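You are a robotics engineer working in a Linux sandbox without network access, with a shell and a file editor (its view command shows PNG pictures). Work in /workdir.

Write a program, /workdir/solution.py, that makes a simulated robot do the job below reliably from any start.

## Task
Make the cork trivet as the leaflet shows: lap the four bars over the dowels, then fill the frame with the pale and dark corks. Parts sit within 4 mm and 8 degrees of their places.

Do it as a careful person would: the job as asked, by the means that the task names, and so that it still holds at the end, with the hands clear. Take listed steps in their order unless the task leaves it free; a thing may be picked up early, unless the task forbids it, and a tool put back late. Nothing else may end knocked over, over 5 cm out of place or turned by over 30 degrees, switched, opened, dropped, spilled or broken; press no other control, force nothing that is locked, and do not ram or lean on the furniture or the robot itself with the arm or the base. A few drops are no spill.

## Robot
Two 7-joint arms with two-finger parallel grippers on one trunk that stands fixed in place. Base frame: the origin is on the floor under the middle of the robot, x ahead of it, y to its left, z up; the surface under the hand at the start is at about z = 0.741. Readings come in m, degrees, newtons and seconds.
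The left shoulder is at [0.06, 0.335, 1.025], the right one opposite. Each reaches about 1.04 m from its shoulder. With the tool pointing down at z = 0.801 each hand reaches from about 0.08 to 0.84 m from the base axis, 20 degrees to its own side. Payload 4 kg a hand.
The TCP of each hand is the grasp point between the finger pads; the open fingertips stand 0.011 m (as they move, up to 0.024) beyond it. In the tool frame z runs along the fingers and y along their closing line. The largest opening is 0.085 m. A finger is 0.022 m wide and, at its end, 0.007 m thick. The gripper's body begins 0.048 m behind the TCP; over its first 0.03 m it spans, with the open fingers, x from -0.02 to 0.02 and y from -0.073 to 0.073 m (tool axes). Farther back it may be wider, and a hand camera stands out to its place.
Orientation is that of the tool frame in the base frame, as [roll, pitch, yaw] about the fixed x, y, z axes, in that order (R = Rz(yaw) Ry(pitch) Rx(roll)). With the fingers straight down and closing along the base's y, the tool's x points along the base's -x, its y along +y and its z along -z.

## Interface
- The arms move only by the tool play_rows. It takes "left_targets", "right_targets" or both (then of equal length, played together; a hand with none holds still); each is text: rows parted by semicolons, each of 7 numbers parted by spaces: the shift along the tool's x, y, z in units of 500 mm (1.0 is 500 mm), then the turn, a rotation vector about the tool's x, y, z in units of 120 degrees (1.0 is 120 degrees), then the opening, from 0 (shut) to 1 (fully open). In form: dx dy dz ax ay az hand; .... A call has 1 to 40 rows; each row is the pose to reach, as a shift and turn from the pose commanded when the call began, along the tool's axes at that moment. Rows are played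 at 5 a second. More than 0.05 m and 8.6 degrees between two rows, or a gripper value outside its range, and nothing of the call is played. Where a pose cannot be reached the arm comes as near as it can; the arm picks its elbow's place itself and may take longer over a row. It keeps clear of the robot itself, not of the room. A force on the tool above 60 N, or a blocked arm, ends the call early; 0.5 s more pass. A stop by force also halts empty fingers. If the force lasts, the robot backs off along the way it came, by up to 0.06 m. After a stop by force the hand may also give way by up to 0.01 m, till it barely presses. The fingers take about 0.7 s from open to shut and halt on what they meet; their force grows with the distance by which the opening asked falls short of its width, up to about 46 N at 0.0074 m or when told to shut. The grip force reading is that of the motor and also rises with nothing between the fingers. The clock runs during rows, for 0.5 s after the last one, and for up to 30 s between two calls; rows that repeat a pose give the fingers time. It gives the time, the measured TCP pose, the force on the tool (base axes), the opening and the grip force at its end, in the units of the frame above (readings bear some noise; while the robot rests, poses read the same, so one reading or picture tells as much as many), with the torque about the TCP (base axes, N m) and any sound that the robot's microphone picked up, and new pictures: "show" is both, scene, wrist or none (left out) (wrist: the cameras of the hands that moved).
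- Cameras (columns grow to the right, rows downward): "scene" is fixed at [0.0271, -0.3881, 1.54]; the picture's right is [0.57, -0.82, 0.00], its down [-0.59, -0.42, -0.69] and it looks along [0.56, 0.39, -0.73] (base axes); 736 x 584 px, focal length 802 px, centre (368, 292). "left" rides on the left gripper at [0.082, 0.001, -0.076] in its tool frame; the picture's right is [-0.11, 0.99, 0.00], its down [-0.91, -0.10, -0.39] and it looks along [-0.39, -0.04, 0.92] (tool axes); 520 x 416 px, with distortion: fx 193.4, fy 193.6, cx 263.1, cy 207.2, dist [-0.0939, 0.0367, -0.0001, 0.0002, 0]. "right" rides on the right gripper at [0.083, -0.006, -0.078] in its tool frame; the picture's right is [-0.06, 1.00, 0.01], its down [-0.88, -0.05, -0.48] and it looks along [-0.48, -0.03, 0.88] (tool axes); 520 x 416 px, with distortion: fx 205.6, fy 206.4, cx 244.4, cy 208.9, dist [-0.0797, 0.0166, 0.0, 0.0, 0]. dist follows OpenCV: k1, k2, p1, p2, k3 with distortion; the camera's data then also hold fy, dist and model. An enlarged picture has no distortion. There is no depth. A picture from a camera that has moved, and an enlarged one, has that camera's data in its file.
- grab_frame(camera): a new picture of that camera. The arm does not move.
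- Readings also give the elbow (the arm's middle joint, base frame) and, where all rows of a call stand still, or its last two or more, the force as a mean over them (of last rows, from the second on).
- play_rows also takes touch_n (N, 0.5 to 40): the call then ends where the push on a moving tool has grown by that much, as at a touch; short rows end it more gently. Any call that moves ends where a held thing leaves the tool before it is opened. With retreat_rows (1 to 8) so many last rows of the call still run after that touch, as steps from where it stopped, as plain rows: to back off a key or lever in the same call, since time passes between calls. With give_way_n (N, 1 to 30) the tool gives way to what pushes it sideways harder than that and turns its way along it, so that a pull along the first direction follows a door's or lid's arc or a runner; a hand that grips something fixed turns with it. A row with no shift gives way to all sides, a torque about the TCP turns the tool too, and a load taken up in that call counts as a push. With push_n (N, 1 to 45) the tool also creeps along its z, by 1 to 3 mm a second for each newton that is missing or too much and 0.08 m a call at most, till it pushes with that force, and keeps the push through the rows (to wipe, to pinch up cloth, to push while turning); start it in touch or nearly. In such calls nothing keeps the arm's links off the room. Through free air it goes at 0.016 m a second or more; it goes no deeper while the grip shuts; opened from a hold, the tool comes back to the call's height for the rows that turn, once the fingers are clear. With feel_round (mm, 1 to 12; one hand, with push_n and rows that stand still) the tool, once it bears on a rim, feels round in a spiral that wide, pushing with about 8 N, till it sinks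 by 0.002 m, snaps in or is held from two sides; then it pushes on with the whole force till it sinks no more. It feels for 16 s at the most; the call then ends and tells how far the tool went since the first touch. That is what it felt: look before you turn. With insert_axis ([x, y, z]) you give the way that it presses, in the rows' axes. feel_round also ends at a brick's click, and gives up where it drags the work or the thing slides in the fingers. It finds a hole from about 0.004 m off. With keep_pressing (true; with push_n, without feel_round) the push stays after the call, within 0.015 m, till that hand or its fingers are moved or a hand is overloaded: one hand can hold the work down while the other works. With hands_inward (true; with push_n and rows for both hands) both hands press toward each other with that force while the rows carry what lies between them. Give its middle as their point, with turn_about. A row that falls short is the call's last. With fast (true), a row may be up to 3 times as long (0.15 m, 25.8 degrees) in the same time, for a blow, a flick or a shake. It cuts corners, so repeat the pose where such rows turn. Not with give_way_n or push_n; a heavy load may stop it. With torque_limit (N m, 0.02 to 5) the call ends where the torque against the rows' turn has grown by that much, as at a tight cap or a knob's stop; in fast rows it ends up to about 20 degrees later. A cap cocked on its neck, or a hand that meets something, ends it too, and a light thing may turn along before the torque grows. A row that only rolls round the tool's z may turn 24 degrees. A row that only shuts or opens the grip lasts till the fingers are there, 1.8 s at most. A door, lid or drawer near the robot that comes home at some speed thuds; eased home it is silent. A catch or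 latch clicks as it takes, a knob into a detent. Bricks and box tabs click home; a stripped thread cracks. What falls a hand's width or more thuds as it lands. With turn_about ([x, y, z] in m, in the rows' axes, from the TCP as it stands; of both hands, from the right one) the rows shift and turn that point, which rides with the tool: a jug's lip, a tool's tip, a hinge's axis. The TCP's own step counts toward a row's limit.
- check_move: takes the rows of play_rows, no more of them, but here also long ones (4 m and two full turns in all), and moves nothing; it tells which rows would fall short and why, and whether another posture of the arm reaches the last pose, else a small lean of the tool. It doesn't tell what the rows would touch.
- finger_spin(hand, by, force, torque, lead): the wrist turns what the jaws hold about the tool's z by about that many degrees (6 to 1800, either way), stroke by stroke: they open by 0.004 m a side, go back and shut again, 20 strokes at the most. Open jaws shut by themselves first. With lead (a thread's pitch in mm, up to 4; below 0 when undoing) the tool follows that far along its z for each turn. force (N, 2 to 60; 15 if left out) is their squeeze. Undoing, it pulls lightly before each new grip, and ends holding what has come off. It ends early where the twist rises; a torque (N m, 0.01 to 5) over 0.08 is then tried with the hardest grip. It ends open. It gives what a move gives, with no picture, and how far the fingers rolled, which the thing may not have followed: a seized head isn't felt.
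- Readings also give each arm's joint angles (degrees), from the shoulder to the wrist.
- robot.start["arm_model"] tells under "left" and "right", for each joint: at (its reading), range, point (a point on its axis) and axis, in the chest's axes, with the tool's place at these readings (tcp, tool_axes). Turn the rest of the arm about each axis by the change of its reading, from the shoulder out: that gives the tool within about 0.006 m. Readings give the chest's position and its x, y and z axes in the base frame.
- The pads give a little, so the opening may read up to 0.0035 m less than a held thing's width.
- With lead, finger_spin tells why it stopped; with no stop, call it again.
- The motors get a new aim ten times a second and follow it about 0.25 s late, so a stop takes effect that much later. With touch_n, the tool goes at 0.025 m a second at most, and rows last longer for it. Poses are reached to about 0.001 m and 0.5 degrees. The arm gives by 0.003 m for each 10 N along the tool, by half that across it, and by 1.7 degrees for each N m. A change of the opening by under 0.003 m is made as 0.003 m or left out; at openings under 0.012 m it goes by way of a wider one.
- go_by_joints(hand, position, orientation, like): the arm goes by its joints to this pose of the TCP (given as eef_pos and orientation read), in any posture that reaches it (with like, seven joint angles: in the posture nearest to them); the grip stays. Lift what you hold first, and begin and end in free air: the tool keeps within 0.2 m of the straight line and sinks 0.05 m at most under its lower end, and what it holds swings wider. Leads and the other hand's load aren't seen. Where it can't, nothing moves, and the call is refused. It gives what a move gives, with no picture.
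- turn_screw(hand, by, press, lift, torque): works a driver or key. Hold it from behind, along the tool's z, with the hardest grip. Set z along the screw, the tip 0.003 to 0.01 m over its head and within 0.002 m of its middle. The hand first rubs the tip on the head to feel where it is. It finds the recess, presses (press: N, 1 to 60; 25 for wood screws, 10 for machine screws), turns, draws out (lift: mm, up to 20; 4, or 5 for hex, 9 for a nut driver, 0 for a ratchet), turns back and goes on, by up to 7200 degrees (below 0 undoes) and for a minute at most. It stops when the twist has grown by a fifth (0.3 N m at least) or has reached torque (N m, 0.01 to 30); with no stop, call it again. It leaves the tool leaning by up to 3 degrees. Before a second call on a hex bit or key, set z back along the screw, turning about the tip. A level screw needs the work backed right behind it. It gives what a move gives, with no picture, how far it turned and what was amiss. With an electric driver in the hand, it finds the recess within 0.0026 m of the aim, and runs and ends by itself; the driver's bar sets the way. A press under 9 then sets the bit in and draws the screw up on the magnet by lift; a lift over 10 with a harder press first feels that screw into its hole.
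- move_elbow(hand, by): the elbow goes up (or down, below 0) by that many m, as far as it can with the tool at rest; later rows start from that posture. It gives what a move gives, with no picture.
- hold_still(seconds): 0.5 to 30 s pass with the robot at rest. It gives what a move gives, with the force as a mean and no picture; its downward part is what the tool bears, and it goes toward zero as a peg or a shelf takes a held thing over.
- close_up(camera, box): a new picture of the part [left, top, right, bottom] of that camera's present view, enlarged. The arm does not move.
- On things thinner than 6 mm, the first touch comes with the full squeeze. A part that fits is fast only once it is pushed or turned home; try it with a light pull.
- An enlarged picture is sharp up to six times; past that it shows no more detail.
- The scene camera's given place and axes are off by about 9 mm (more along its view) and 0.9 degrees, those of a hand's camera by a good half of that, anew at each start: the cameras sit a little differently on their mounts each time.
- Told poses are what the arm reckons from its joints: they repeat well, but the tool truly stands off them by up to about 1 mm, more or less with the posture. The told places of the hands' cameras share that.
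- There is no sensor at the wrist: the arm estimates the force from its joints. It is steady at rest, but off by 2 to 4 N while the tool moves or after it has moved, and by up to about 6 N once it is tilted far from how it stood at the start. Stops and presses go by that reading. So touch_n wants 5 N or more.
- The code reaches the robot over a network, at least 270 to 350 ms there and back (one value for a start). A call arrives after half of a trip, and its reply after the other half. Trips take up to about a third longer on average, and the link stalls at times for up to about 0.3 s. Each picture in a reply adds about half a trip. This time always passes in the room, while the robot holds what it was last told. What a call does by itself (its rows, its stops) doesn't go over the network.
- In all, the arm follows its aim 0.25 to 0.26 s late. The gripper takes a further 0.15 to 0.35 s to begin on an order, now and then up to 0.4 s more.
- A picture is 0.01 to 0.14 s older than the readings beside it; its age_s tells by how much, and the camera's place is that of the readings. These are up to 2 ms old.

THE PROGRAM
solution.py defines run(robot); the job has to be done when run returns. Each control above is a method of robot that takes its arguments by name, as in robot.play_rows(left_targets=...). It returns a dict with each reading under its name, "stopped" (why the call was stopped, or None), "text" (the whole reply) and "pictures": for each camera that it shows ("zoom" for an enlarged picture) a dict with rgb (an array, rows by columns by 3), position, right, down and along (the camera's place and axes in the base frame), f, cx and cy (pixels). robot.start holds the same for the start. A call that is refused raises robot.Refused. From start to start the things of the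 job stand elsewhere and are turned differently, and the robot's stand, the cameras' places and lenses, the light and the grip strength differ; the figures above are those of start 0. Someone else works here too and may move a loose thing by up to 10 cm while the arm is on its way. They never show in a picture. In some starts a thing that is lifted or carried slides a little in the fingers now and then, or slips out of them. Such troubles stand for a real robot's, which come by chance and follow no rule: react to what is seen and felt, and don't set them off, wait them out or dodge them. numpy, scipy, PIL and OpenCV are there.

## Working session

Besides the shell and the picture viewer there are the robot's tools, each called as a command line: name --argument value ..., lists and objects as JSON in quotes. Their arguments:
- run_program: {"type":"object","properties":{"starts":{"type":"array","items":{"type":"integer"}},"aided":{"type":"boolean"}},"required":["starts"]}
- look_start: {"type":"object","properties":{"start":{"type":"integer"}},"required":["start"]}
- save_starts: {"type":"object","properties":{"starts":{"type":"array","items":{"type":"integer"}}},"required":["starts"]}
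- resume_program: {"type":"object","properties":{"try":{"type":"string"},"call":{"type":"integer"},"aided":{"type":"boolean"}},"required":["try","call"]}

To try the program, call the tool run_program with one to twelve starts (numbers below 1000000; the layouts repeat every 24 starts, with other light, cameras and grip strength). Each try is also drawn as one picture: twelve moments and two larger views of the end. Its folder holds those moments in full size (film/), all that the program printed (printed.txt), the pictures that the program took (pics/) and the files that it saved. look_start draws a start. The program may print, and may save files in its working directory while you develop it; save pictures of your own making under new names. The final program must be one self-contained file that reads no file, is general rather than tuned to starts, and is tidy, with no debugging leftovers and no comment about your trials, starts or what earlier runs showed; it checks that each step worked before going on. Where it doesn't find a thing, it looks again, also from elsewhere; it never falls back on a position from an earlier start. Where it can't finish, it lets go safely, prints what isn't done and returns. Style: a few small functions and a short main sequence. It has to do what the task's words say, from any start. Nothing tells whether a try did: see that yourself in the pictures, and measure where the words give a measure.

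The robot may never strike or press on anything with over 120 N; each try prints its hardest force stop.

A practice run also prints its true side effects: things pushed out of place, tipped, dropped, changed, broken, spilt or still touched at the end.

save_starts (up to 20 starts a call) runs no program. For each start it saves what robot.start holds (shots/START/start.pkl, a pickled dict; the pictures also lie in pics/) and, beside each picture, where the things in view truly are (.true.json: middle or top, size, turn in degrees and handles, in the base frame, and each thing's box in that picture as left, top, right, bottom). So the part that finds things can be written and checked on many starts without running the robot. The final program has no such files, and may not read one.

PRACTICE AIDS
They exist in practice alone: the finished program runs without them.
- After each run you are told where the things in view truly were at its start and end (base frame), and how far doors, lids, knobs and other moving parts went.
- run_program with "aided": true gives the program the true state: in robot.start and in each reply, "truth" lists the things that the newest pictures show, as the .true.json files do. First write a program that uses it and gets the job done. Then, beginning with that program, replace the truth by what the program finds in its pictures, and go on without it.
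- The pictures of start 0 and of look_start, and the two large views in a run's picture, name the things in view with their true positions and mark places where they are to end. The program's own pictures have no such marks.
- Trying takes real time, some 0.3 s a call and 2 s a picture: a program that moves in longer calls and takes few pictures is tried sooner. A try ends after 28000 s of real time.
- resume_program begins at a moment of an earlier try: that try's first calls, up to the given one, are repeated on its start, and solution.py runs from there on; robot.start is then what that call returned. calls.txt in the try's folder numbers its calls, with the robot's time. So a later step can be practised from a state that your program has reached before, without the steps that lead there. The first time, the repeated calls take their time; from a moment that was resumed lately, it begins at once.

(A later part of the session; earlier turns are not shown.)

```bash
cd /workdir && export OMP_NUM_THREADS=1 && python ev.py 026 | grep -v "forced slip\|DROP\|left the tool"; grep -c DROP runs/026*/dbg.txt; for d in runs/026*; do grep -o "choose <move_part> \w* \w*" $d/dbg.txt | awk '{printf "%s%s ", substr($3,1,1), substr($4,1,1)}'; echo; done
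```

```text
026_start123 511 calls in place 12/12 max 1.9 mm 1 deg cal [('137.5', '0.85'), ('137.6', '0.85')] reviews 20 cpu ['332']
    299 PRINT the part is not held as it should be
026_start144 408 calls in place 12/12 max 2.2 mm 1 deg cal [('142.2', '0.88'), ('141.8', '0.75')] reviews 15 cpu ['258']
    224 PRINT the part is not held as it should be
026_start145 492 calls in place 12/12 max 2.3 mm 2 deg cal [('129.4', '0.88'), ('129.0', '0.87')] reviews 19 cpu ['260']
     55 PRINT the teal part lies badly in the fingers
    251 PRINT the part is not held as it should be
    301 PRINT the part is not held as it should be
026_start151 439 calls in place 12/12 max 2.5 mm 1 deg cal [('125.0', '0.88'), ('125.3', '0.83')] reviews 16 cpu ['210']
     51 PRINT the part is not held as it should be
026_start152 392 calls in place 1/12 max 1.2 mm 0 deg cal [('131.6', '0.89'), ('131.5', '0.88')] reviews 0 cpu []
     85 PRINT the base is not where it was
     91 PRINT the base is not where it was
    111 PRINT the base is not where it was
    117 PRINT the base is not where it was
    138 PRINT the base is not where it was
    144 PRINT the base is not where it was
    166 PRINT the base is not where it was
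    172 PRINT the base is not where it was
    193 PRINT the base is not where it was
    199 PRINT the base is not where it was
    220 PRINT the base is not where it was
    226 PRINT the base is not where it was
    247 PRINT the base is not where it was
    253 PRINT the base is not where it was
    275 PRINT the base is not where it was
    281 PRINT the base is not where it was
    302 PRINT the base is not where it was
    308 PRINT the base is not where it was
    329 PRINT the base is not where it was
    335 PRINT the base is not where it was
    356 PRINT the base is not where it was
    362 PRINT the base is not where it was
    385 PRINT the base is not where it was
    391 PRINT the base is not where it was
    392 PRINT Not done: these parts are not in place: teal, teal, red, red, pale, pale, pale, pale, dark
026_start153 410 calls in place 12/12 max 2.0 mm 0 deg cal [('124.9', '0.90'), ('125.0', '0.87')] reviews 15 cpu ['182']
    328 PRINT the part is not held as it should be
runs/026_start123/dbg.txt:7
runs/026_start144/dbg.txt:5
runs/026_start145/dbg.txt:7
runs/026_start151/dbg.txt:6
runs/026_start152/dbg.txt:1
runs/026_start153/dbg.txt:7
ti ti ti ti ri rs ri pi pi pi pi pi pi di di di di di pd pd 
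ti ti ti ri ri ri pi pi pi pi di di di di di 
ti ti ti ri ri pi pi pi pi pi pi di di di ds di di di di 
ti ti ri ri ri pi pi pi pi pi di di di di di di 
ti ti ti ti ti ti ti ti ti ti ti ti 
ti ti ti ri ri ri pi pi pi pi di di di di di 
```

```bash
cd /workdir && ls && wc -l src/* && cat src/f_job.py
```

```text
bench.py
build.sh
dev.py
dg.sh
ed.py
ev.py
exp_draw.py
exp_drop.py
exp_stand.py
exp_tip.py
geo.py
lib.py
mk_drop.sh
mont.py
moved.py
old
pics
proto.py
runs
shots
show.py
solution.py
src
start0
stats.py
t_base.py
t_c2.py
t_c3.py
t_cal.py
t_col.py
t_col2.py
t_det.py
t_dim.py
t_exp.py
t_feat.py
t_feat2.py
t_feat3.py
t_hop.py
t_loc.py
t_meta.py
t_moved.py
t_mv.py
t_one.py
t_opt.py
t_plan.py
t_rev.py
t_roll.py
t_settle.py
t_sits.py
t_sits2.py
t_slant.py
t_slots.py
t_stand.py
t_survey.py
t_sv.py
t_sweep.py
t_w1.py
t_watch.py
tmp
  209 src/a_shapes.py
  237 src/b_vision.py
  141 src/c_hand.py
  101 src/d_plan.py
  226 src/e_kit.py
  224 src/f_job.py
 1138 total


# ---------------------------------------------------------------- the job

# Where to look for parts, from the base: ahead, and toward the side on which they are likeliest.
PART_LOOKOUTS = ((0, 0.18), (0, 0), (-0.17, 0.15), (0.06, 0.26), (-0.17, -0.1), (0.06, -0.12))
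CARRY, HOVER = 40 * MM, 23 * MM
# Aims for a bar in mm, along it and inward; its holes leave more room outward.
BAR_AIMS = ((0, -1.1), (0, -1.1), (0, 0), (0, -2.2), (1.2, -1.1), (-1.2, -1.1))
TIPPING = 52 * DEG
ATTEMPTS = 12


def take_turn(hand, hands):
    for other in hands:
        if other is not hand:
            attempted(other.park)


def close_in(kit, plan, part):
    """Looks once more from just above the part; gives the plan, corrected for where the part lies."""
    hand, shape = plan.hand, kit.shapes[part.kind]
    hand.opening = plan.grip.width + plan.play + 0.02
    hand.move(raised(plan.start, CARRY))
    kit.loose = [other for other in kit.loose if other is not part]
    views = [hand.look(around(part.pose, kit.outline(part.kind)[[0, 1, 1]] / 2 + 0.02))]
    support, pose = best_fit(views, shape, lengthwise(part.pose), (2, 2, 0.5, 0, 1, 2), kit.things())
    if support < (0.55 if part.kind in BARS else 0.4):
        raise Trouble(f"the {part.kind} part is not where I saw it")
    return plan._replace(start=pose @ inverse(part.pose) @ plan.start)


def check_grip(hand, grip):
    if not (hand.loaded and -4.5 * MM < hand.width - grip.width < 2.5 * MM):
        raise Trouble("the part is not held as it should be")


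def pick(plan):
    hand = plan.hand
    hand.grip(plan.grip.width + plan.play)
    if hand.lower(plan.start) > 3 * MM:
        raise Trouble("the fingers met something on their way down")
    hand.grip(plan.grip.width - 8 * MM)
    check_grip(hand, plan.grip)
    hand.move(raised(plan.start, CARRY), 0.015)


def release(hand, retreat=(0, 0, 0)):
    hand.grip(max(hand.width, hand.opening) + RELEASE_PLAY * hand.loaded)
    hand.move(frame(retreat) @ hand.pose, 0.006)
    hand.move(raised(hand.pose, CARRY + 0.02), 0.015)


def watch(kit, hand, kind, grip):
    """Measures the trivet and the held part, which may have slid, in one picture; gives the grip as it now is."""
    check_grip(hand, grip)
    shape, guess, pads = kit.shapes[kind], hand.pose @ grip.hold, hand.pose @ frame(UP * 18 * MM)
    views = [hand.look(np.r_[around(kit.base, (0.08, 0.08, 0.02)), shape.at(guess).creases[:, 0]])]
    kit.locate(views, shape.at(guess))
    slides = itertools.product((0, -6, 6), (0, -4, 4), (0, -4, 4, -8, 8, -12, 12) if kind in BARS else (0, -8, 8))
    guesses = [pads @ frame((x * MM, 0, z * MM), (0, turn * DEG, 0)) @ inverse(pads) @ guess for x, z, turn in slides]
    clamped = np.abs(grip.hold[1, :3])
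    support, pose = best_fit(views, shape, guesses, np.r_[4 - 3.3 * clamped, 0.7 + 7 * clamped * (0, 1, 1)])
    if support < 0.4:
        raise Trouble(f"I can't make out the {kind} part in the fingers")
    return grip._replace(hold=inverse(hand.pose) @ pose)


def aim(kit, hand, slot, grip):
    goal = Part(slot.kind, kit.base @ slot.pose)
    tool = approach(hand, goal, grip, kit.room + kit.things(), setting_down(slot.kind, 2 * MM))[1]
    if tool is None:
        raise Trouble(f"the {slot.kind} part lies badly in the fingers")
    return tool


def insert(kit, plan):
    """Takes the part, lines it up over the next slot, lowers it, and lets go once it is down."""
    hand, grip, slot = plan.hand, plan.grip, kit.next_slot()
    pick(plan)
    for along, inward in BAR_AIMS if slot.kind in BARS else [(0, 0)] * 2:
        target = Part(slot.kind, slot.pose @ frame((along * MM, inward * MM, 0)))
        for height in (CARRY, HOVER):
            hand.move(raised(aim(kit, hand, target, grip), height), 0.03)
            grip = watch(kit, hand, slot.kind, grip)
        tool = aim(kit, hand, target, grip)
        if slot.kind in CORKS:
            down = hand.lower(tool) < 2.5 * MM
        else:
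            hand.lower(raised(tool, -2.5 * MM), 2 * MM)
            grip = watch(kit, hand, slot.kind, grip)
            down = in_place(Part(slot.kind, hand.pose @ grip.hold), kit.base @ slot.pose)
        if down:
            return release(hand)
        hand.move(raised(hand.pose, HOVER), 0.01)
    raise Trouble(f"the {slot.kind} part won't go into its place")


def lay_down(hand, tool):
    hand.move(raised(hand.pose, max(0, tool[2, 3] + CARRY - hand.pose[2, 3])), 0.015)
    hand.move(raised(tool, CARRY), 0.03)
    hand.lower(tool)


def set_aside(kit, plan):
    pick(plan)
    lay_down(plan.hand, plan.end)
    release(plan.hand)


def tip_over(kit, plan):
    """Sets a bar on its edge, leaning so far toward the robot that it falls on its next face."""
    middle, (ahead, left) = place_of(plan.end @ plan.grip.hold), kit.base[:3, :2].T
    pick(plan)
    lay_down(plan.hand, frame(middle, -TIPPING * left) @ frame(-middle) @ plan.end)
    release(plan.hand, -0.025 * ahead)


def draw_free(kit, plan):
    """Draws a part along with the shut fingertips on its top."""
    hand, way = plan.hand, place_of((plan.end - plan.start) @ plan.grip.hold)
    hand.grip(0)
    hand.lower(raised(plan.start, -5 * MM))
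    hand.move(raised(hand.pose, -1.5 * MM))
    release(hand, way * (1, 1, 0))


def ways_for(kit, part, attempt):
    """The ways to go on with a part, as (action, grips, goal), the best first. If it can't go straight into the
    next slot, it goes to the free strip in front of the trivet: a bar to be turned over, a standing cork to be laid
    down, any part to be taken anew. A part that the fingers can't get round is drawn free."""
    kind, size, usual = part.kind, kit.size, grips(part.kind, kit.size)
    aside = kit.base @ frame((-0.098, 0, kit.outline(kind)[1] / 2 - PLATE * size), UP * 90 * DEG)
    if face_of(part):
        yield tip_over, [grip_on(kind, size, 0, 4)], aside
    elif abs(part.pose[2, 0]) > np.sin(60 * DEG):
        yield set_aside, [grip_on(kind, size, 0, 0, pitch=90)], aside @ frame(UP * 13 * MM, (0, 45 * DEG, 0))
    else:
        yield insert, [grip._replace(slant=0) for grip in usual], kit.base @ kit.next_slot().pose
    yield set_aside, usual + makeshift_grips(kind, size), aside
    if attempt > 0 and part.support > SURE:
        yield draw_free, [grip_on(kind, size, 0, 0)._replace(width=0, slant=36)], kit.freer_pose(part)


def options(kit, hands, part, attempt):
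    """The first way that a hand can manage, if any, as (cost, plan, part, action). Later attempts vary the grip."""
    obstacles = kit.room.at(frame(UP * CRADLE * (part.kind in CORKS))) + kit.things(part)
    level = Part(part.kind, part.pose @ spin("x", -face_of(part) * 90 * DEG))
    cost = 20 * (not kit.on_board(part)) + 60 * max(0, SURE - part.support)
    for detour, (action, choice, goal) in enumerate(ways_for(kit, part, attempt)):
        varied = [grip._replace(cost=grip.cost + random.uniform(0, attempt ** 2 / 2)) for grip in choice]
        plan = plan_transfer(hands, varied, level, goal, obstacles)
        if plan.hand:
            return [(cost + plan.cost + 10 * detour, plan, part, action)]
    return []


def choose(kit, hands, attempt):
    """Looks about till it sees a part for the next slot that a hand can take; gives the best option."""
    kind = kit.next_slot().kind
    side = 1 if kind in BARS else -1
    hands = hands[::side if attempt % 4 < 3 else -side]
    in_the_way = box((-0.13, -0.085, -0.1), (0.085, 0.085, 0.1)).at(kit.base)
    parts = [part for part in kit.loose if in_the_way.holds(kit.axis_of(part)).any()]
    for lookout in (None, *PART_LOOKOUTS):
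        if lookout:
            take_turn(hands[0], hands)
            area = kit.home @ frame((lookout[0], side * lookout[1], 0))
            parts = kit.loose = []
            survey(kit, look_over(hands[0], area, attempt), area)
        if not kit.vacant(kind):
            raise Trouble(f"the {kind} part is in its place after all")
        found = [option for part in parts if part.kind == kind and not kit.covered(part)
                 for option in options(kit, hands, part, attempt)]
        if found:
            return min(found, key=first)[1:]
    raise Trouble(f"I see no {kind} part that I can take")


def move_part(kit, hands, attempt):
    """Brings one part a step nearer to its place. After a mishap it puts the part back and lets go."""
    plan, part, action = choose(kit, hands, attempt)
    take_turn(plan.hand, hands)
    try:
        action(kit, close_in(kit, plan, part))
    except Trouble:
        try:
            if plan.hand.loaded:
                lay_down(plan.hand, plan.start)
        finally:
            release(plan.hand)
        raise


def set_up(hands):
    measures = []
    take_turn(None, hands)
    for hand in hands[::-1]:
        take_turn(hand, hands)
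        measures.append(measure_base(hand))
    bases, sizes = zip(*measures)
    return Kit(raised(bases[0], (bases[1] - bases[0])[2, 3] / 2), np.mean(sizes))


def assemble(kit, hands):
    fewest, attempt = len(kit.slots), 0
    while kit.vacant() and attempt < ATTEMPTS:
        if attempt > 1:
            take_turn(None, hands)
        attempted(move_part, kit, hands, attempt)
        if kit.vacant():
            nearest = min(hands, key=lambda hand: apart(hand.pose, kit.base))
            attempted(lambda: review(kit, look_over(nearest, kit.base, attempt)))
        attempt = 0 if len(kit.vacant()) < fewest else attempt + 1
        fewest = min(fewest, len(kit.vacant()))
    return [kit.slots[index].kind for index in kit.vacant()]


def run(robot):
    hands = [Hand(robot, "left"), Hand(robot, "right")]
    kit = attempted(set_up, hands) or attempted(set_up, hands)
    missing = assemble(kit, hands) if kit else BARS + CORKS
    take_turn(None, hands)
    print(f"Not done: these parts are not in place: {', '.join(missing)}." if missing else "The trivet is complete.")
```

```bash
cd /workdir && cat src/e_kit.py
```

```text
# ---------------------------------------------------------------- finding the base and the parts

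BENCH_TOP = 0.75
BASE_LOOKOUTS = ((0.63, 0.0), (0.65, 0.12), (0.55, -0.1))
ORBIT = ((0.23, 0, 0, 0), (0.23, 0, 15, 20), (0.23, 50, 22, 0), (0.23, 95, 0, -20), (0.21, 95, 0, 15))
END_RISES = np.array([-8, -4, 4, 8]) * MM
SURE = 0.65  # the share of a part's edges from which on it is beyond doubt


def sight_base(view, guess, span, yaws, step):
    """The pose that a base of middle size would have in this view."""
    shape = kit_shapes(1.0)["base"]
    middles = [view.eye + (place_of(guess) - view.eye) / zoom for zoom in np.arange(0.82, 1.2, step / 0.06)]
    guesses = search([view], shape, middles, turns_about(guess, yaws), span, step)
    return best_fit([view], shape, guesses, (3, 3, 8, 0, 0, 2))[1]


def measure_base(hand):
    """Finds the base and looks at it from several sides, which also calibrates the hand's camera.
    Gives the base's pose and the kit's size."""
    for x, y in BASE_LOOKOUTS:
        area = frame((x, y, BENCH_TOP))
        hand.move(hand.vantage(place_of(area), 0.38, tilt=5))
        view = hand.look(around(area, (0.25, 0.33, 0)))
        base = sight_base(view, area, (0.2, 0.28), range(-45, 45, 3), 2 * MM)
        ray = place_of(base) - view.eye
        base[:3, 3] = view.eye + ray * (BENCH_TOP - view.eye[2]) / ray[2]
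        views = [hand.look(around(base, (0.09, 0.09, 0.01)))] + hand.look_round(base, 0.09, ORBIT)
        poses = [sight_base(view, base, 0.04, (-3, -1.5, 0, 1.5, 3), 1.2 * MM) for view in views]
        mount_error, base, size, support = calibrate(views, poses)
        if support > 0.58:
            hand.mount_error = mount_error
            return base, size
    raise Trouble("I can't find the trivet's base")


def face_of(part):
    """By how many quarter turns a bar lies rolled over."""
    return round(np.arctan2(part.pose[2, 1], part.pose[2, 2]) / (90 * DEG)) if part.kind in BARS else 0


def in_place(part, goal):
    """A cork that lies level so near its place can rest nowhere but in it."""
    near = apart(part.pose, goal) < (3.5 * MM if part.kind in BARS else 7 * MM)
    return near and abs(part.pose[:3, 0] @ goal[:3, 0]) > np.cos(7 * DEG) and face_of(part) == 0


def lengthwise(pose):
    return [pose @ frame((shift * MM, 0, 0)) for shift in (0, -6, 6)]


class Kit:
    """What is known of the trivet and its parts. Seated parts are kept by slot, in the base's frame."""

    def __init__(self, home, size):
        self.home, self.base, self.size = home, home, size
        self.shapes, self.slots = kit_shapes(size), kit_slots(size)
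        self.seated, self.loose, self.board = {}, [], None
        board = box((-0.16, -0.32, -0.1), (0.16, 0.32, -PLATE * size))
        mat = box((-0.6, -0.8, -0.1), (0.6, 0.8, -PLATE * size - 7 * MM))
        leaflet = box((0.18, -0.3, -0.1), (0.3, 0.3, 0.3))
        self.room = (board + mat + leaflet).at(home)

    def vacant(self, kind=None):
        return [i for i, slot in enumerate(self.slots) if i not in self.seated and kind in (None, slot.kind)]

    def next_slot(self):
        return self.slots[self.vacant()[0]]

    def shape_of(self, parts):
        return union(self.shapes[part.kind].at(part.pose) for part in parts)

    def trivet(self):
        """The base with its parts; the corks' edges are left out, as corks lie loosely."""
        bars, corks = (self.shape_of(p for p in self.seated.values() if p.kind in kinds) for kinds in (BARS, CORKS))
        return self.shapes["base"] + bars + Shape(corks.slabs)

    def things(self, without=None):
        return self.trivet().at(self.base) + self.shape_of(part for part in self.loose if part is not without)

    def outline(self, kind):
        return np.multiply((SIDE, BAR) if kind in BARS else (CORK_LENGTH, CORK), self.size)

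    def axis_of(self, part):
        return apply(part.pose, np.outer(np.linspace(-0.42, 0.42, 13), (self.outline(part.kind)[0], 0, 0)))

    def on_board(self, part):
        return (np.abs(apply(inverse(self.home), place_of(part.pose))[:2]) < (0.14, 0.27)).all()

    def covered(self, part):
        """Whether another part lies on the part."""
        top = self.axis_of(part) + UP * self.outline(part.kind)[1] / 4
        others = self.shape_of(other for other in self.loose if other is not part)
        return (others + self.shape_of(self.seated.values()).at(self.base)).depth(top, top + UP, 0).any()

    def freer_pose(self, part):
        """The part's pose, shifted a little in the least crowded direction, rather toward the robot."""
        def crowding(shift):
            swept = self.axis_of(part)[:, None] + np.outer((0.3, 0.6, 1), shift)
            return shift[0] + sum(others.holds(swept, radius + gap * MM).sum() / (gap + 3) for gap in (-2, 5, 12))

        others, radius = self.things(part), self.outline(part.kind)[1] / 2
        shifts = [25 * MM * turn[:3, 0] for turn in turns_about(part.pose, range(0, 360, 45))]
        return frame(min(shifts, key=crowding)) @ part.pose

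    def locate(self, views, others=Shape()):
        """Measures where the trivet stands now, searching for it if it has moved, and lines the views up on it."""
        shape, doubt = self.trivet(), (2.5, 2.5, 1.5, 0, 0, 1.5)
        support, pose = fit(views, shape, self.base, doubt, others)
        if support < 0.6:
            turns = turns_about(self.base, range(-42, 43, 3))
            guesses = search(views, shape, [place_of(self.base)], turns, 0.12, 2 * MM)
            support, pose = best_fit(views, shape, [pose] + guesses, doubt, others)
        if support < 0.42:
            raise Trouble("the base is not where it was")
        self.base = raised(pose, self.home[2, 3] - pose[2, 3])
        for view in views:
            view.pose = self.base @ inverse(fit([view], shape, pose, (1, 1, 0.5, 0, 0, 0.3), others)[1]) @ view.pose

    @functools.lru_cache(8)
    def board_colour(self, view):
        points = apply(self.home, level_map(0, (0.1, 0.25), 0.01))
        bare = np.abs(apply(inverse(self.base), points)).max(-1) > 0.08
        colours = view.colours(points)[bare & view.shows(points)]
        wooden = colours[colours[:, 0] > colours[:, 2] * 1.15]
        if len(wooden) > 12:
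            self.board = np.median(wooden, 0)
        if self.board is None:
            raise Trouble("I can't see the board")
        return self.board

    def likeness(self, views, kind, points):
        """How much (0 to 1) the views show this kind's colour at each point."""
        return np.mean([likeness(view.colours(points), self.board_colour(view), kind) * view.frames(points)
                        for view in views], 0)

    def plausible(self, views, part):
        """Whether the part has its kind's colour and lies where no other thing is."""
        middle = apply(part.pose, level_map(0, self.outline(part.kind) * (0.3, 0.15), 2 * MM))
        taken = self.things().holds(self.axis_of(part), 0.3 * self.outline(part.kind)[1])
        return taken.mean() < 0.45 and self.likeness(views, part.kind, middle).mean() > 0.3

    def pin(self, views, part):
        """The best fit near a guess, which is also tried with an end raised, or a bar on its other faces.
        An empty place on the base has a cork's outline, so a cork's speckles have to agree as well."""
        def settle(guess):
            support, pose = fit(views, shape, guess, (2, 2, 2, 3 * (kind in BARS), 4, 4), things)
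            if kind in CORKS:
                support *= np.interp(agreement(views, shape, pose, things), (0.2, 0.65, 1), (0.1, 0.95, 1.05))
            return Part(kind, pose, support)

        kind, shape, things = part.kind, self.shapes[part.kind], self.things()
        half = self.outline(kind)[0] / 2
        hops = [frame((rise * (kind in CORKS), 0, abs(rise)), (0, -rise / half, 0)) for rise in END_RISES]
        if kind in BARS:
            hops += [spin("x", face * 90 * DEG) for face in (1, 2, 3)] + [frame(UP * rise) for rise in END_RISES]
        for _ in range(2):
            fits = [settle(guess) for guess in lengthwise(part.pose) + [part.pose @ hop for hop in hops]]
            part = max(fits, key=lambda fitted: fitted.support + 0.03 * (fitted is fits[0]))
        return part

    def enter(self, views, guess):
        """If the views show a part near this guess well, enters it as seated or as loose."""
        if not self.plausible(views, guess):
            return
        part = self.pin(views, guess)
        if part.support < (0.58 if part.kind in BARS else 0.42) or not self.plausible(views, part):
            return
        for index in self.vacant(part.kind):
            slot = self.slots[index]
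            if in_place(part, self.base @ slot.pose):
                self.seated[index] = slot if part.kind in CORKS else Part(part.kind, inverse(self.base) @ part.pose)
                return
        if part.support > (0.5 if self.on_board(part) else SURE):
            self.loose.append(part)

    def find_by_colour(self, views, kind, area, outline, pitches):
        middle = place_of(area) + UP * (outline[1] / 2 - PLATE * self.size)
        yaws = (-3, 0, 3) if kind in BARS else (-9, 0, 9)
        for patch in patches(functools.partial(self.likeness, views, kind), outline, middle, 0.17):
            if self.plausible(views, Part(kind, patch)):
                middles, turns = place_of(patch) + np.outer((-7, 0, 7), UP * MM), turns_about(patch, yaws, pitches)
                self.enter(views, Part(kind, search(views, self.shapes[kind], middles, turns, 0.012, 1.5 * MM)[0]))

    def find_by_edges(self, views, kind):
        """For corks on the trivet, where the colours run together."""
        middles = place_of(self.base) + np.outer(range(13, 35, 7), UP * MM)
        turns = turns_about(self.base, range(0, 180, 10), (-20, 0, 20))
        for guess in search(views, self.shapes[kind], middles, turns, 0.07, 1.5 * MM, 15):
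            self.enter(views, Part(kind, guess))


def look_over(hand, area, attempt):
    """Three views of an area; they differ from one attempt to the next."""
    twist = (0, 35, 70)[attempt % 3]
    return hand.look_round(area, 0.15, [(0.25, twist, tilt, sway) for tilt, sway in ((0, -20), (20, 0), (0, 20))])


def survey(kit, views, area):
    """Finds the loose parts about the area's middle; a cork may also stand on its end."""
    for kind in filter(kit.vacant, BARS + CORKS):
        pitches = range(-21, 22, 7) if kind in BARS else range(-50, 51, 25)
        kit.find_by_colour(views, kind, area, kit.outline(kind), pitches)
        if kind in CORKS:
            kit.find_by_colour(views, kind, area, kit.outline(kind)[[1, 1]], (70, 90, 110))


def review(kit, views):
    """Looks at the trivet: where it stands, what has come to sit in it, and else what lies on it.
    Once it is full, every cork is checked again."""
    wanted = kit.vacant()[0]
    kind, kit.loose = kit.slots[wanted].kind, []
    kit.locate(views)
    for index in kit.vacant(kind):
        kit.enter(views, Part(kind, kit.base @ kit.slots[index].pose))
    if wanted in kit.vacant():
        survey(kit, views, kit.base)
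        if kind in CORKS:
            kit.find_by_edges(views, kind)
    if not kit.vacant():
        for index, slot in enumerate(kit.slots):
            if slot.kind in CORKS:
                del kit.seated[index]
                kit.enter(views, Part(slot.kind, kit.base @ slot.pose))
```

```bash
cd /workdir && cat src/a_shapes.py src/c_hand.py src/d_plan.py
```

```text
"""Makes the cork trivet: two teal bars, two red bars, four pale corks and four dark corks.

The base and every part are measured by fitting models of them to the hand cameras' pictures.
"""
import functools
import itertools
import operator
import random
from collections import namedtuple

import cv2
import numpy as np
from scipy.spatial.transform import Rotation

MM = 0.001
DEG = np.pi / 180
UP = np.array([0.0, 0.0, 1.0])

# The kit's nominal measures; they are scaled by its size, which is measured on the base.
SIDE, PLATE = 133.0 * MM, 5.0 * MM
BAR, LAP = 16.0 * MM, 16.4 * MM
RIB, RIB_TOP, RIB_END = 2.8 * MM, 9.2 * MM, 50.3 * MM
DOWEL, DOWEL_TOP = 5.8 * MM, 16.5 * MM
CORK, CORK_LENGTH, CRADLE = 22.2 * MM, 46.3 * MM, 4 * MM
BARS, CORKS = ("teal", "red"), ("pale", "dark")

Part = namedtuple("Part", "kind pose support", defaults=[0])
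first = operator.itemgetter(0)


class Trouble(Exception):
    """A step did not work."""


def attempted(step, *arguments):
    """The step's result, or None if it didn't work."""
    try:
        return step(*arguments)
    except Trouble as trouble:
        print(trouble)


# ---------------------------------------------------------------- poses and shapes

def frame(shift=(0, 0, 0), turn=(0, 0, 0)):
    """A 4 x 4 pose from a shift and a rotation vector."""
    pose = np.eye(4)
    pose[:3, :3] = cv2.Rodrigues(np.array(turn, float))[0]
    pose[:3, 3] = shift
    return pose


def spin(axis, angle):
    return frame(turn=np.eye(3)["xyz".index(axis)] * angle)


def raised(pose, height):
    return frame(UP * height) @ pose


def apply(pose, points):
    return np.asarray(points) @ pose[:3, :3].T + pose[:3, 3]


def inverse(pose):
    return np.linalg.inv(pose)


def place_of(pose):
    return pose[:3, 3]


def turn_of(pose):
    return Rotation.from_matrix(pose[:3, :3]).as_rotvec()


def yaw_of(pose):
    return np.arctan2(pose[1, 0], pose[0, 0])


def length(vectors):
    return np.linalg.norm(vectors, axis=-1)


def apart(pose, other):
    return length(place_of(pose) - place_of(other))


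def grid(*values):
    return np.stack(np.meshgrid(*values, indexing="ij"), -1)


class Shape:
    """A union of convex solids. Each is the overlap of seven slabs (axis, middle, half thickness).
    Creases are points on sharp edges (place, direction along, direction across)."""

    def __init__(self, slabs=(), creases=(), rods=()):
        self.slabs = np.reshape(slabs, (-1, 7, 5))
        self.creases = np.reshape(creases, (-1, 3, 3))
        self.rods = list(rods)

    def __add__(self, other):
        return Shape([*self.slabs, *other.slabs], np.r_[self.creases, other.creases], self.rods + other.rods)

    def at(self, pose):
        slabs, creases = self.slabs.copy(), self.creases @ pose[:3, :3].T
        slabs[..., :3] = slabs[..., :3] @ pose[:3, :3].T
        slabs[..., 3] += slabs[..., :3] @ place_of(pose)
        creases[:, 0] += place_of(pose)
        return Shape(slabs, creases, [(pose @ own, *sizes) for own, *sizes in self.rods])

    def _across(self, points):
        return np.tensordot(points, self.slabs[..., :3], (-1, -1)) - self.slabs[..., 3]

    def depth(self, points, eye, margin):
        """How far along its way to the eye each point leaves the shape (0: it never meets it)."""
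        start = self._across(points)
        way = self._across(eye) - start + 1e-12
        half = np.sign(way) * (self.slabs[..., 4] + margin)
        enter, leave = ((-half - start) / way).max(-1), ((half - start) / way).min(-1)
        return (leave * ((enter < leave) & (enter < 1))).max(-1, initial=0)

    def holds(self, points, margin=0):
        return (np.abs(self._across(points)) <= self.slabs[..., 4] + margin).all(-1).any(-1)

    def welded(self):
        """The shape without the creases at which its solids join."""
        points, step = self.creases[:, 0], self.creases[:, 2] * MM / 2
        return Shape(self.slabs, self.creases[~self.holds(points + step) & ~self.holds(points - step)], self.rods)

    def edges(self, eye):
        """The edge points that an eye sees, and their directions."""
        found = [self.creases[:, :2]]
        for pose, radius, half in self.rods:
            _, y, z = apply(inverse(pose), eye)
            steps = np.linspace(-0.85, 0.85, int(half / (1.7 * MM))) * half
            for side in (-1, 1):
                angle = np.arctan2(z, y) + side * np.arccos(min(1, radius / np.hypot(y, z)))
                points = apply(pose, grid(steps, radius * np.cos(angle), radius * np.sin(angle)).reshape(-1, 3))
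                found.append(np.stack([points, np.tile(pose[:3, 0], (len(points), 1))], 1))
        points, directions = np.concatenate(found).transpose(1, 0, 2)
        seen = self.depth(points, eye, -0.03 * MM) == 0
        return points[seen], directions[seen]


def box(low, high):
    middle, half, creases = np.add(low, high) / 2, np.abs(np.subtract(high, low)) / 2, []
    for axis in range(3):
        along, u, v = np.roll(np.eye(3), -axis, 0)
        count = int(np.clip(half[axis] / (1.6 * MM), 1, 18))
        for a, b, step in itertools.product((u, -u), (v, -v), (np.arange(count) + 0.5) * 2 / count - 1):
            creases.append((middle + (step * along + a + b) * half, along, a - b))
    return Shape(np.c_[np.eye(3), middle, half][[0, 1, 2, 2, 2, 2, 2]], creases)


def rod(thickness, full_length, rim_points):
    """A cylinder along x with slightly rounded rims."""
    radius, half, rounding = thickness / 2, full_length / 2, 0.35 * MM
    sides = [(0, np.cos(a), np.sin(a), 0, 0.97 * radius - rounding) for a in np.arange(6) * 30 * DEG]
    creases = []
    for end, angle in itertools.product((-1, 1), np.linspace(0, 2 * np.pi, rim_points, endpoint=False)):
        along, out, onward = spin("x", angle)[:3, :3].T
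        creases.append((end * (half - rounding) * along + (radius - rounding) * out, onward, along - end * out))
    return Shape([(1, 0, 0, 0, half - 1.4 * rounding)] + sides, creases, [(np.eye(4), radius, half)])


def union(shapes):
    return sum(shapes, Shape())


def kit_shapes(size):
    """The base (origin on its plate) and the parts (along x, origin in their middle)."""
    def block(low, high):
        return box(np.multiply(low, size), np.multiply(high, size))

    s, w, t, hole = SIDE / 2, BAR / 2, RIB / 2, (SIDE - BAR) / 2
    dowel = rod(DOWEL * size, DOWEL_TOP * size, 0).at(spin("y", 90 * DEG))
    quarter = (block((t, (s - BAR - t) / 2, 0), (RIB_END, (s - BAR + 3 * t) / 2, RIB_TOP))
               + dowel.at(frame(np.multiply((hole, hole, DOWEL_TOP / 2), size))))
    base = (block((-s, -s, -PLATE), (s, s, 0)) + union(quarter.at(spin("z", k * 90 * DEG)) for k in range(4))
            + block((-RIB_END, -t, 0), (RIB_END, t, RIB_TOP)) + block((-t, -RIB_END, 0), (t, RIB_END, RIB_TOP)))
    teal = (block((LAP - s, -w, -w), (s - LAP, w, w))
            + block((-s, -w, -w), (LAP - s, w, 0)) + block((s - LAP, -w, -w), (s, w, 0))).welded()
    cork = rod(CORK * size, CORK_LENGTH * size, 28)
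    return {"base": base.welded(), "teal": teal, "red": teal.at(spin("x", np.pi)), "pale": cork, "dark": cork}


def kit_slots(size):
    """The parts' places on the base, in the leaflet's order. A bar's y points inward."""
    room, slots = (SIDE / 2 - BAR - RIB / 2), []
    for kind, turns in (("teal", (90, -90)), ("red", (180, 0))):
        slots += [(kind, turn, (0, (BAR - SIDE) / 2, BAR / 2)) for turn in turns]
    for kind, turns in (("pale", (-90, 90)), ("dark", (0, 180))):
        slots += [(kind, turn, ((room + RIB) / 2, y, CORK / 2))
                  for turn in turns for y in (room * 3 / 4 + RIB * 3 / 4, room / 4 + RIB / 4)]
    return [Part(kind, spin("z", turn * DEG) @ frame(np.multiply(place, size))) for kind, turn, place in slots]


def finger_reach(opening):
    """How far the fingertips stand beyond the TCP; they swing on 57.5 mm links."""
    return np.sqrt(0.0575 ** 2 - (opening / 2 - 0.0055) ** 2) - 0.033


def gripper_shape(opening):
    tip, y = finger_reach(opening), opening / 2
    finger = (box((-0.011, y, tip - 0.04), (0.011, y + 0.0075, tip))
              + box((-0.011, y, tip - 0.04), (0.011, y + 0.016, tip - 0.017))
              + box((-0.018, y, -0.05), (0.018, y + 0.03, tip - 0.036)))
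    return finger + finger.at(spin("z", np.pi)) + box((-0.02, -y - 0.032, -0.14), (0.02, y + 0.032, -0.048))


# ---------------------------------------------------------------- the arms

OPEN = 85 * MM
DOWN = spin("y", np.pi)
TCP_TO_WRIST, SHOULDER_TO_WRIST = 0.3095, 0.722
ELBOW_UP = (-30, 15, -30, 95, 5, 70, 145)


class Hand:
    def __init__(self, robot, name):
        self.robot, self.name, self.reading = robot, name, robot.start
        self.side = 1 if name == "left" else -1
        self.shoulder = np.array([0.06, self.side * 0.335, 1.025])
        self.lens = robot.start["pictures"][name]
        self.camera = inverse(self.pose) @ camera_pose(self.lens)
        self.mount_error = np.eye(4)
        self.opening = OPEN
        self.rest = frame((0.44, self.side * 0.39, 1.03), UP * self.side * 40 * DEG) @ DOWN

    @property
    def pose(self):
        turn = Rotation.from_euler("xyz", self.reading[self.name + "_orientation"], degrees=True)
        return frame(self.reading[self.name + "_eef_pos"], turn.as_rotvec())

    @property
    def width(self):
        return self.reading[self.name + "_width"]

    @property
    def loaded(self):
        return self.width > self.opening + 2 * MM

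    def attitude(self, pose):
        """The tool's lean about x and y, and its twist, counted the way in which the wrist can turn."""
        lean = np.cross(pose[:3, 2], UP)
        lean *= np.arccos(np.clip(-pose[2, 2], -1, 1)) / (length(lean) + 1e-12)
        twist = self.side * yaw_of(frame(turn=-lean) @ pose @ DOWN)
        return np.array([*lean[:2], (twist + np.pi / 2) % (2 * np.pi) - np.pi / 2])

    def pose_from(self, place, attitude):
        return frame(place, (*attitude[:2], 0)) @ spin("z", self.side * attitude[2]) @ DOWN

    def reaches(self, pose):
        wrist = place_of(pose) - TCP_TO_WRIST * pose[:3, 2]
        return length(wrist - self.shoulder) < SHOULDER_TO_WRIST

    def least_twist(self, place):
        """The twist, in degrees, at which the wrist comes to its end over this place."""
        x, y, _ = place - self.shoulder
        return self.side * np.arctan2(y, x) / DEG

    def vantage(self, target, distance, twist=0, tilt=0, sway=0):
        """A pose in reach from which the camera looks at the target, past the fingers."""
        outward = (target - self.shoulder) * (1, 1, 0)
        outward /= length(outward)
        twist = max(twist, self.least_twist(target) + 10)

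        def pose(lean):
            turn = (np.cross(outward, UP) * lean + outward * self.side * sway) * DEG
            return (self.pose_from(target, (*turn[:2], twist * DEG))
                    @ frame((0.03, 0, -distance) - place_of(self.camera)))

        least = next((lean for lean in range(55) if self.reaches(pose(lean))), 55)
        return pose(min(least + tilt, 55))

    def call(self, control, **arguments):
        try:
            return getattr(self.robot, control)(**arguments)
        except self.robot.Refused as refusal:
            raise Trouble(f"the robot refused: {refusal}") from refusal

    def play(self, poses, **options):
        back, rows = inverse(self.pose), []
        for pose in poses:
            row = [*place_of(back @ pose) / 0.5, *turn_of(back @ pose) / (120 * DEG), self.opening / OPEN]
            rows.append(" ".join(f"{value:.6f}" for value in row))
        self.reading = self.call("play_rows", **{self.name + "_targets": "; ".join(rows)}, **options)
        return self.reading["stopped"]

    def way_to(self, goal, step):
        start, end = (np.r_[place_of(pose), self.attitude(pose)] for pose in (self.pose, goal))
        count = int(max(length((end - start)[:3]) / step, length((end - start)[3:]) / (7 * DEG))) + 1
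        return [self.pose_from(at[:3], at[3:]) for at in np.linspace(start, end, count + 1)[1:]]

    def move(self, goal, step=0.04):
        for _ in range(2):
            way = self.way_to(goal, step)
            for rows in (way[row:row + 22] for row in range(0, len(way), 22)):
                stopped = self.play(rows + rows[-1:] * 2)
                if stopped:
                    raise Trouble(f"the {self.name} arm {stopped}")
            if apart(self.pose, goal) < 6 * MM:
                return
        raise Trouble(f"the {self.name} arm fell short")

    def park(self):
        """Goes out of the way, into a posture from which the arm reaches the whole board."""
        if apart(self.pose, self.rest) > 0.02:
            attempted(self.move, self.rest)
        if np.abs(np.subtract(self.reading[self.name + "_joint angles"], ELBOW_UP)).max() > 80:
            orientation = Rotation.from_matrix(self.rest[:3, :3]).as_euler("xyz", degrees=True)
            self.reading = self.call("go_by_joints", hand=self.name, position=place_of(self.rest).tolist(),
                                     orientation=orientation.tolist(), like=list(ELBOW_UP))

    def lower(self, goal, step=3 * MM):
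        """Goes straight down to the goal, gently, till it touches something; gives how far it stayed above."""
        height = self.pose[2, 3] - goal[2, 3]
        way = self.way_to(raised(goal, height), 2 * step)[-12:]
        way += [raised(goal, h) for h in np.linspace(height, 0, min(int(abs(height) / step) + 2, 26))]
        self.play(way + [goal] * 2, touch_n=7)
        return self.pose[2, 3] - goal[2, 3]

    def grip(self, opening):
        self.opening = np.clip(opening, 0, OPEN)
        self.play([self.pose] * 5)

    def look(self, points):
        """A picture, enlarged to the part that shows these points."""
        lens, size = self.lens, np.array(self.lens["rgb"].shape[1::-1])
        local = apply(inverse(self.pose @ self.camera @ self.mount_error), points)
        rays = np.clip(local[:, :2] / np.maximum(local[:, 2:], 0.01), -1.6, 1.6)
        bend = np.polyval([*lens.get("dist", (0, 0))[1::-1], 1], length(rays) ** 2)
        pixels = rays * bend[:, None] * lens["f"] + (lens["cx"], lens["cy"])
        low, high = np.clip(pixels.min(0) - 8, 0, size - 90), np.clip(pixels.max(0) + 8, 90, size)
        reply = self.call("close_up", camera=self.name, box=[int(value) for value in (*low, *high)])
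        return View(reply["pictures"]["zoom"], self.mount_error, gripper_shape(self.width).at(self.pose))

    def look_round(self, area, half, vantages):
        """Pictures of a square area from several vantages, each as (distance, twist, tilt, sway)."""
        self.opening, views = OPEN, []
        for vantage in vantages:
            self.move(self.vantage(place_of(area), *vantage))
            views.append(self.look(around(area, (half, half, 0.01))))
        return views


def around(pose, half):
    """The corners of a box about a pose."""
    return apply(pose, grid(*[(-h, h) for h in np.broadcast_to(half, 3)]).reshape(-1, 3))


# ---------------------------------------------------------------- choosing a grip

Grip = namedtuple("Grip", "cost hold width slant")
Plan = namedtuple("Plan", "cost hand grip play start end")
# How much wider than the part the fingers open, how far the part may fall, and its greatest slant.
Leeway = namedtuple("Leeway", "play fall slant")
PICK_PLAYS, RELEASE_PLAY = (12 * MM, 6 * MM), 5 * MM


def setting_down(kind, extra_fall=0):
    return Leeway(RELEASE_PLAY, (20 * MM if kind in CORKS else 0.5 * MM) + extra_fall, 9)


def grip_on(kind, size, cost, depth, across=True, pitch=0, shift=0):
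    """A grip depth mm deep, across the part or by its ends; hold is the part's pose in the tool's frame."""
    thickness = (BAR if kind in BARS else CORK) * size
    width = thickness if across else CORK_LENGTH * size
    tool = (spin("z", 0 if across else 90 * DEG) @ frame((shift * MM * size, 0, 0), (0, pitch * DEG, 0))
            @ raised(DOWN, finger_reach(width) + thickness / 2 - depth * MM * size))
    return Grip(cost, inverse(tool), width, np.clip(np.arctan2((depth - 4) * MM, width / 2) / DEG, 0, 21))


def grips(kind, size):
    """The grips in which a part can go into its slot: a bar across, a cork by its ends."""
    if kind in BARS:
        return [grip_on(kind, size, cost + abs(shift) / 30, depth, True, pitch, shift)
                for depth, cost in ((12, 0), (9, 0.6), (6, 1.5))
                for pitch in range(-45, 46, 9) for shift in (0, -18, 18, -36, 36)]
    return [grip_on(kind, size, cost + abs(shift) / 2, depth, False, 0, shift)
            for depth, cost in ((10, 0), (14, 1), (7, 1.2), (4.5, 4)) for shift in (0, -5, 5)]


def makeshift_grips(kind, size):
    """Grips that only serve to set a part aside: a bar near its end, a cork across."""
    shifts = (-54, 54) if kind in BARS else (0, -12, 12)
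    return [grip_on(kind, size, 4 + abs(shift) / 30, depth, True, pitch, shift)
            for depth, pitch in ((13, 0), (10, -18), (10, 18)) for shift in shifts]


@functools.lru_cache(None)
def stances(kind, slant):
    """The turns that make no difference to a part, apart from a slant: a bar's roll or a cork's tilt."""
    axis, rolls = ("x", [0]) if kind in BARS else ("y", range(-176, 180, 8))
    return [spin(axis, angle * DEG) @ spin("z", flip) @ spin("x", roll * DEG)
            for angle in {-slant, slant} for flip in (0, np.pi) for roll in rolls]


def strain(hand, tool):
    """How awkward a pose of the tool is; infinite where the arm can't work in it."""
    if tool[2, 2] > -np.cos(49 * DEG) or not (hand.reaches(tool) and hand.reaches(raised(tool, 0.05))):
        return np.inf
    *lean, twist = hand.attitude(tool) / DEG
    spare = twist - hand.least_twist(place_of(tool) - TCP_TO_WRIST * tool[:3, 2])
    if spare < -5 or twist > 205:
        return np.inf
    return (length(lean) / 30) ** 2 + max(0, (twist - 120) / 60, (8 - spare) / 8)


def clearance(hand, tool, openings, obstacles):
    """How much higher the tool would have to be for the fingers and the camera to clear the obstacles."""
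    camera = around(frame(place_of(hand.camera)), 0.03)
    points = apply(tool, np.concatenate([camera] + [gripper_points(round(opening, 3)) for opening in openings]))
    return obstacles.depth(points, points + UP, 1.3 * MM).max()


@functools.lru_cache(None)
def gripper_points(opening):
    points = gripper_shape(opening).welded().creases[:, 0]
    return np.r_[points[points[:, 2] > finger_reach(opening) - MM], points[::5]]


def approach(hand, part, grip, obstacles, leeway):
    """The best (cost, tool's pose) at which the hand has the part in this grip, at its pose or just above."""
    found, back = (np.inf, None), inverse(grip.hold)
    for slant in np.arange(0, leeway.slant + 1, 3):
        least = 7 * slant / (leeway.slant + 1)
        tools = [part.pose @ turn @ back for turn in stances(part.kind, slant) if least < found[0]]
        for cost, tool in sorted(((least + strain(hand, tool), tool) for tool in tools), key=first):
            if cost >= found[0]:
                break
            lift = clearance(hand, tool, (grip.width, grip.width + leeway.play), obstacles)
            if lift <= leeway.fall:
                found = min(found, (cost + lift / (4 * MM), raised(tool, lift)), key=first)
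    return found


def plan_transfer(hands, choice, part, goal, obstacles):
    """The best hand (rather the first) and grip to bring the part to the goal; of infinite cost if there is none."""
    found = Plan(np.inf, *[None] * 5)
    for hand, grip in itertools.product(hands, sorted(choice, key=first)):
        cost = grip.cost + 2 * hands.index(hand)
        if cost >= found.cost:
            continue
        at_end, end = approach(hand, Part(part.kind, goal), grip, obstacles, setting_down(part.kind))
        for tight, play in enumerate(PICK_PLAYS):
            if cost + at_end + tight < found.cost:
                at_start, start = approach(hand, part, grip, obstacles, Leeway(play, MM / 2, grip.slant))
                found = min(found, Plan(cost + at_end + tight + at_start, hand, grip, play, start, end), key=first)
    return found
```

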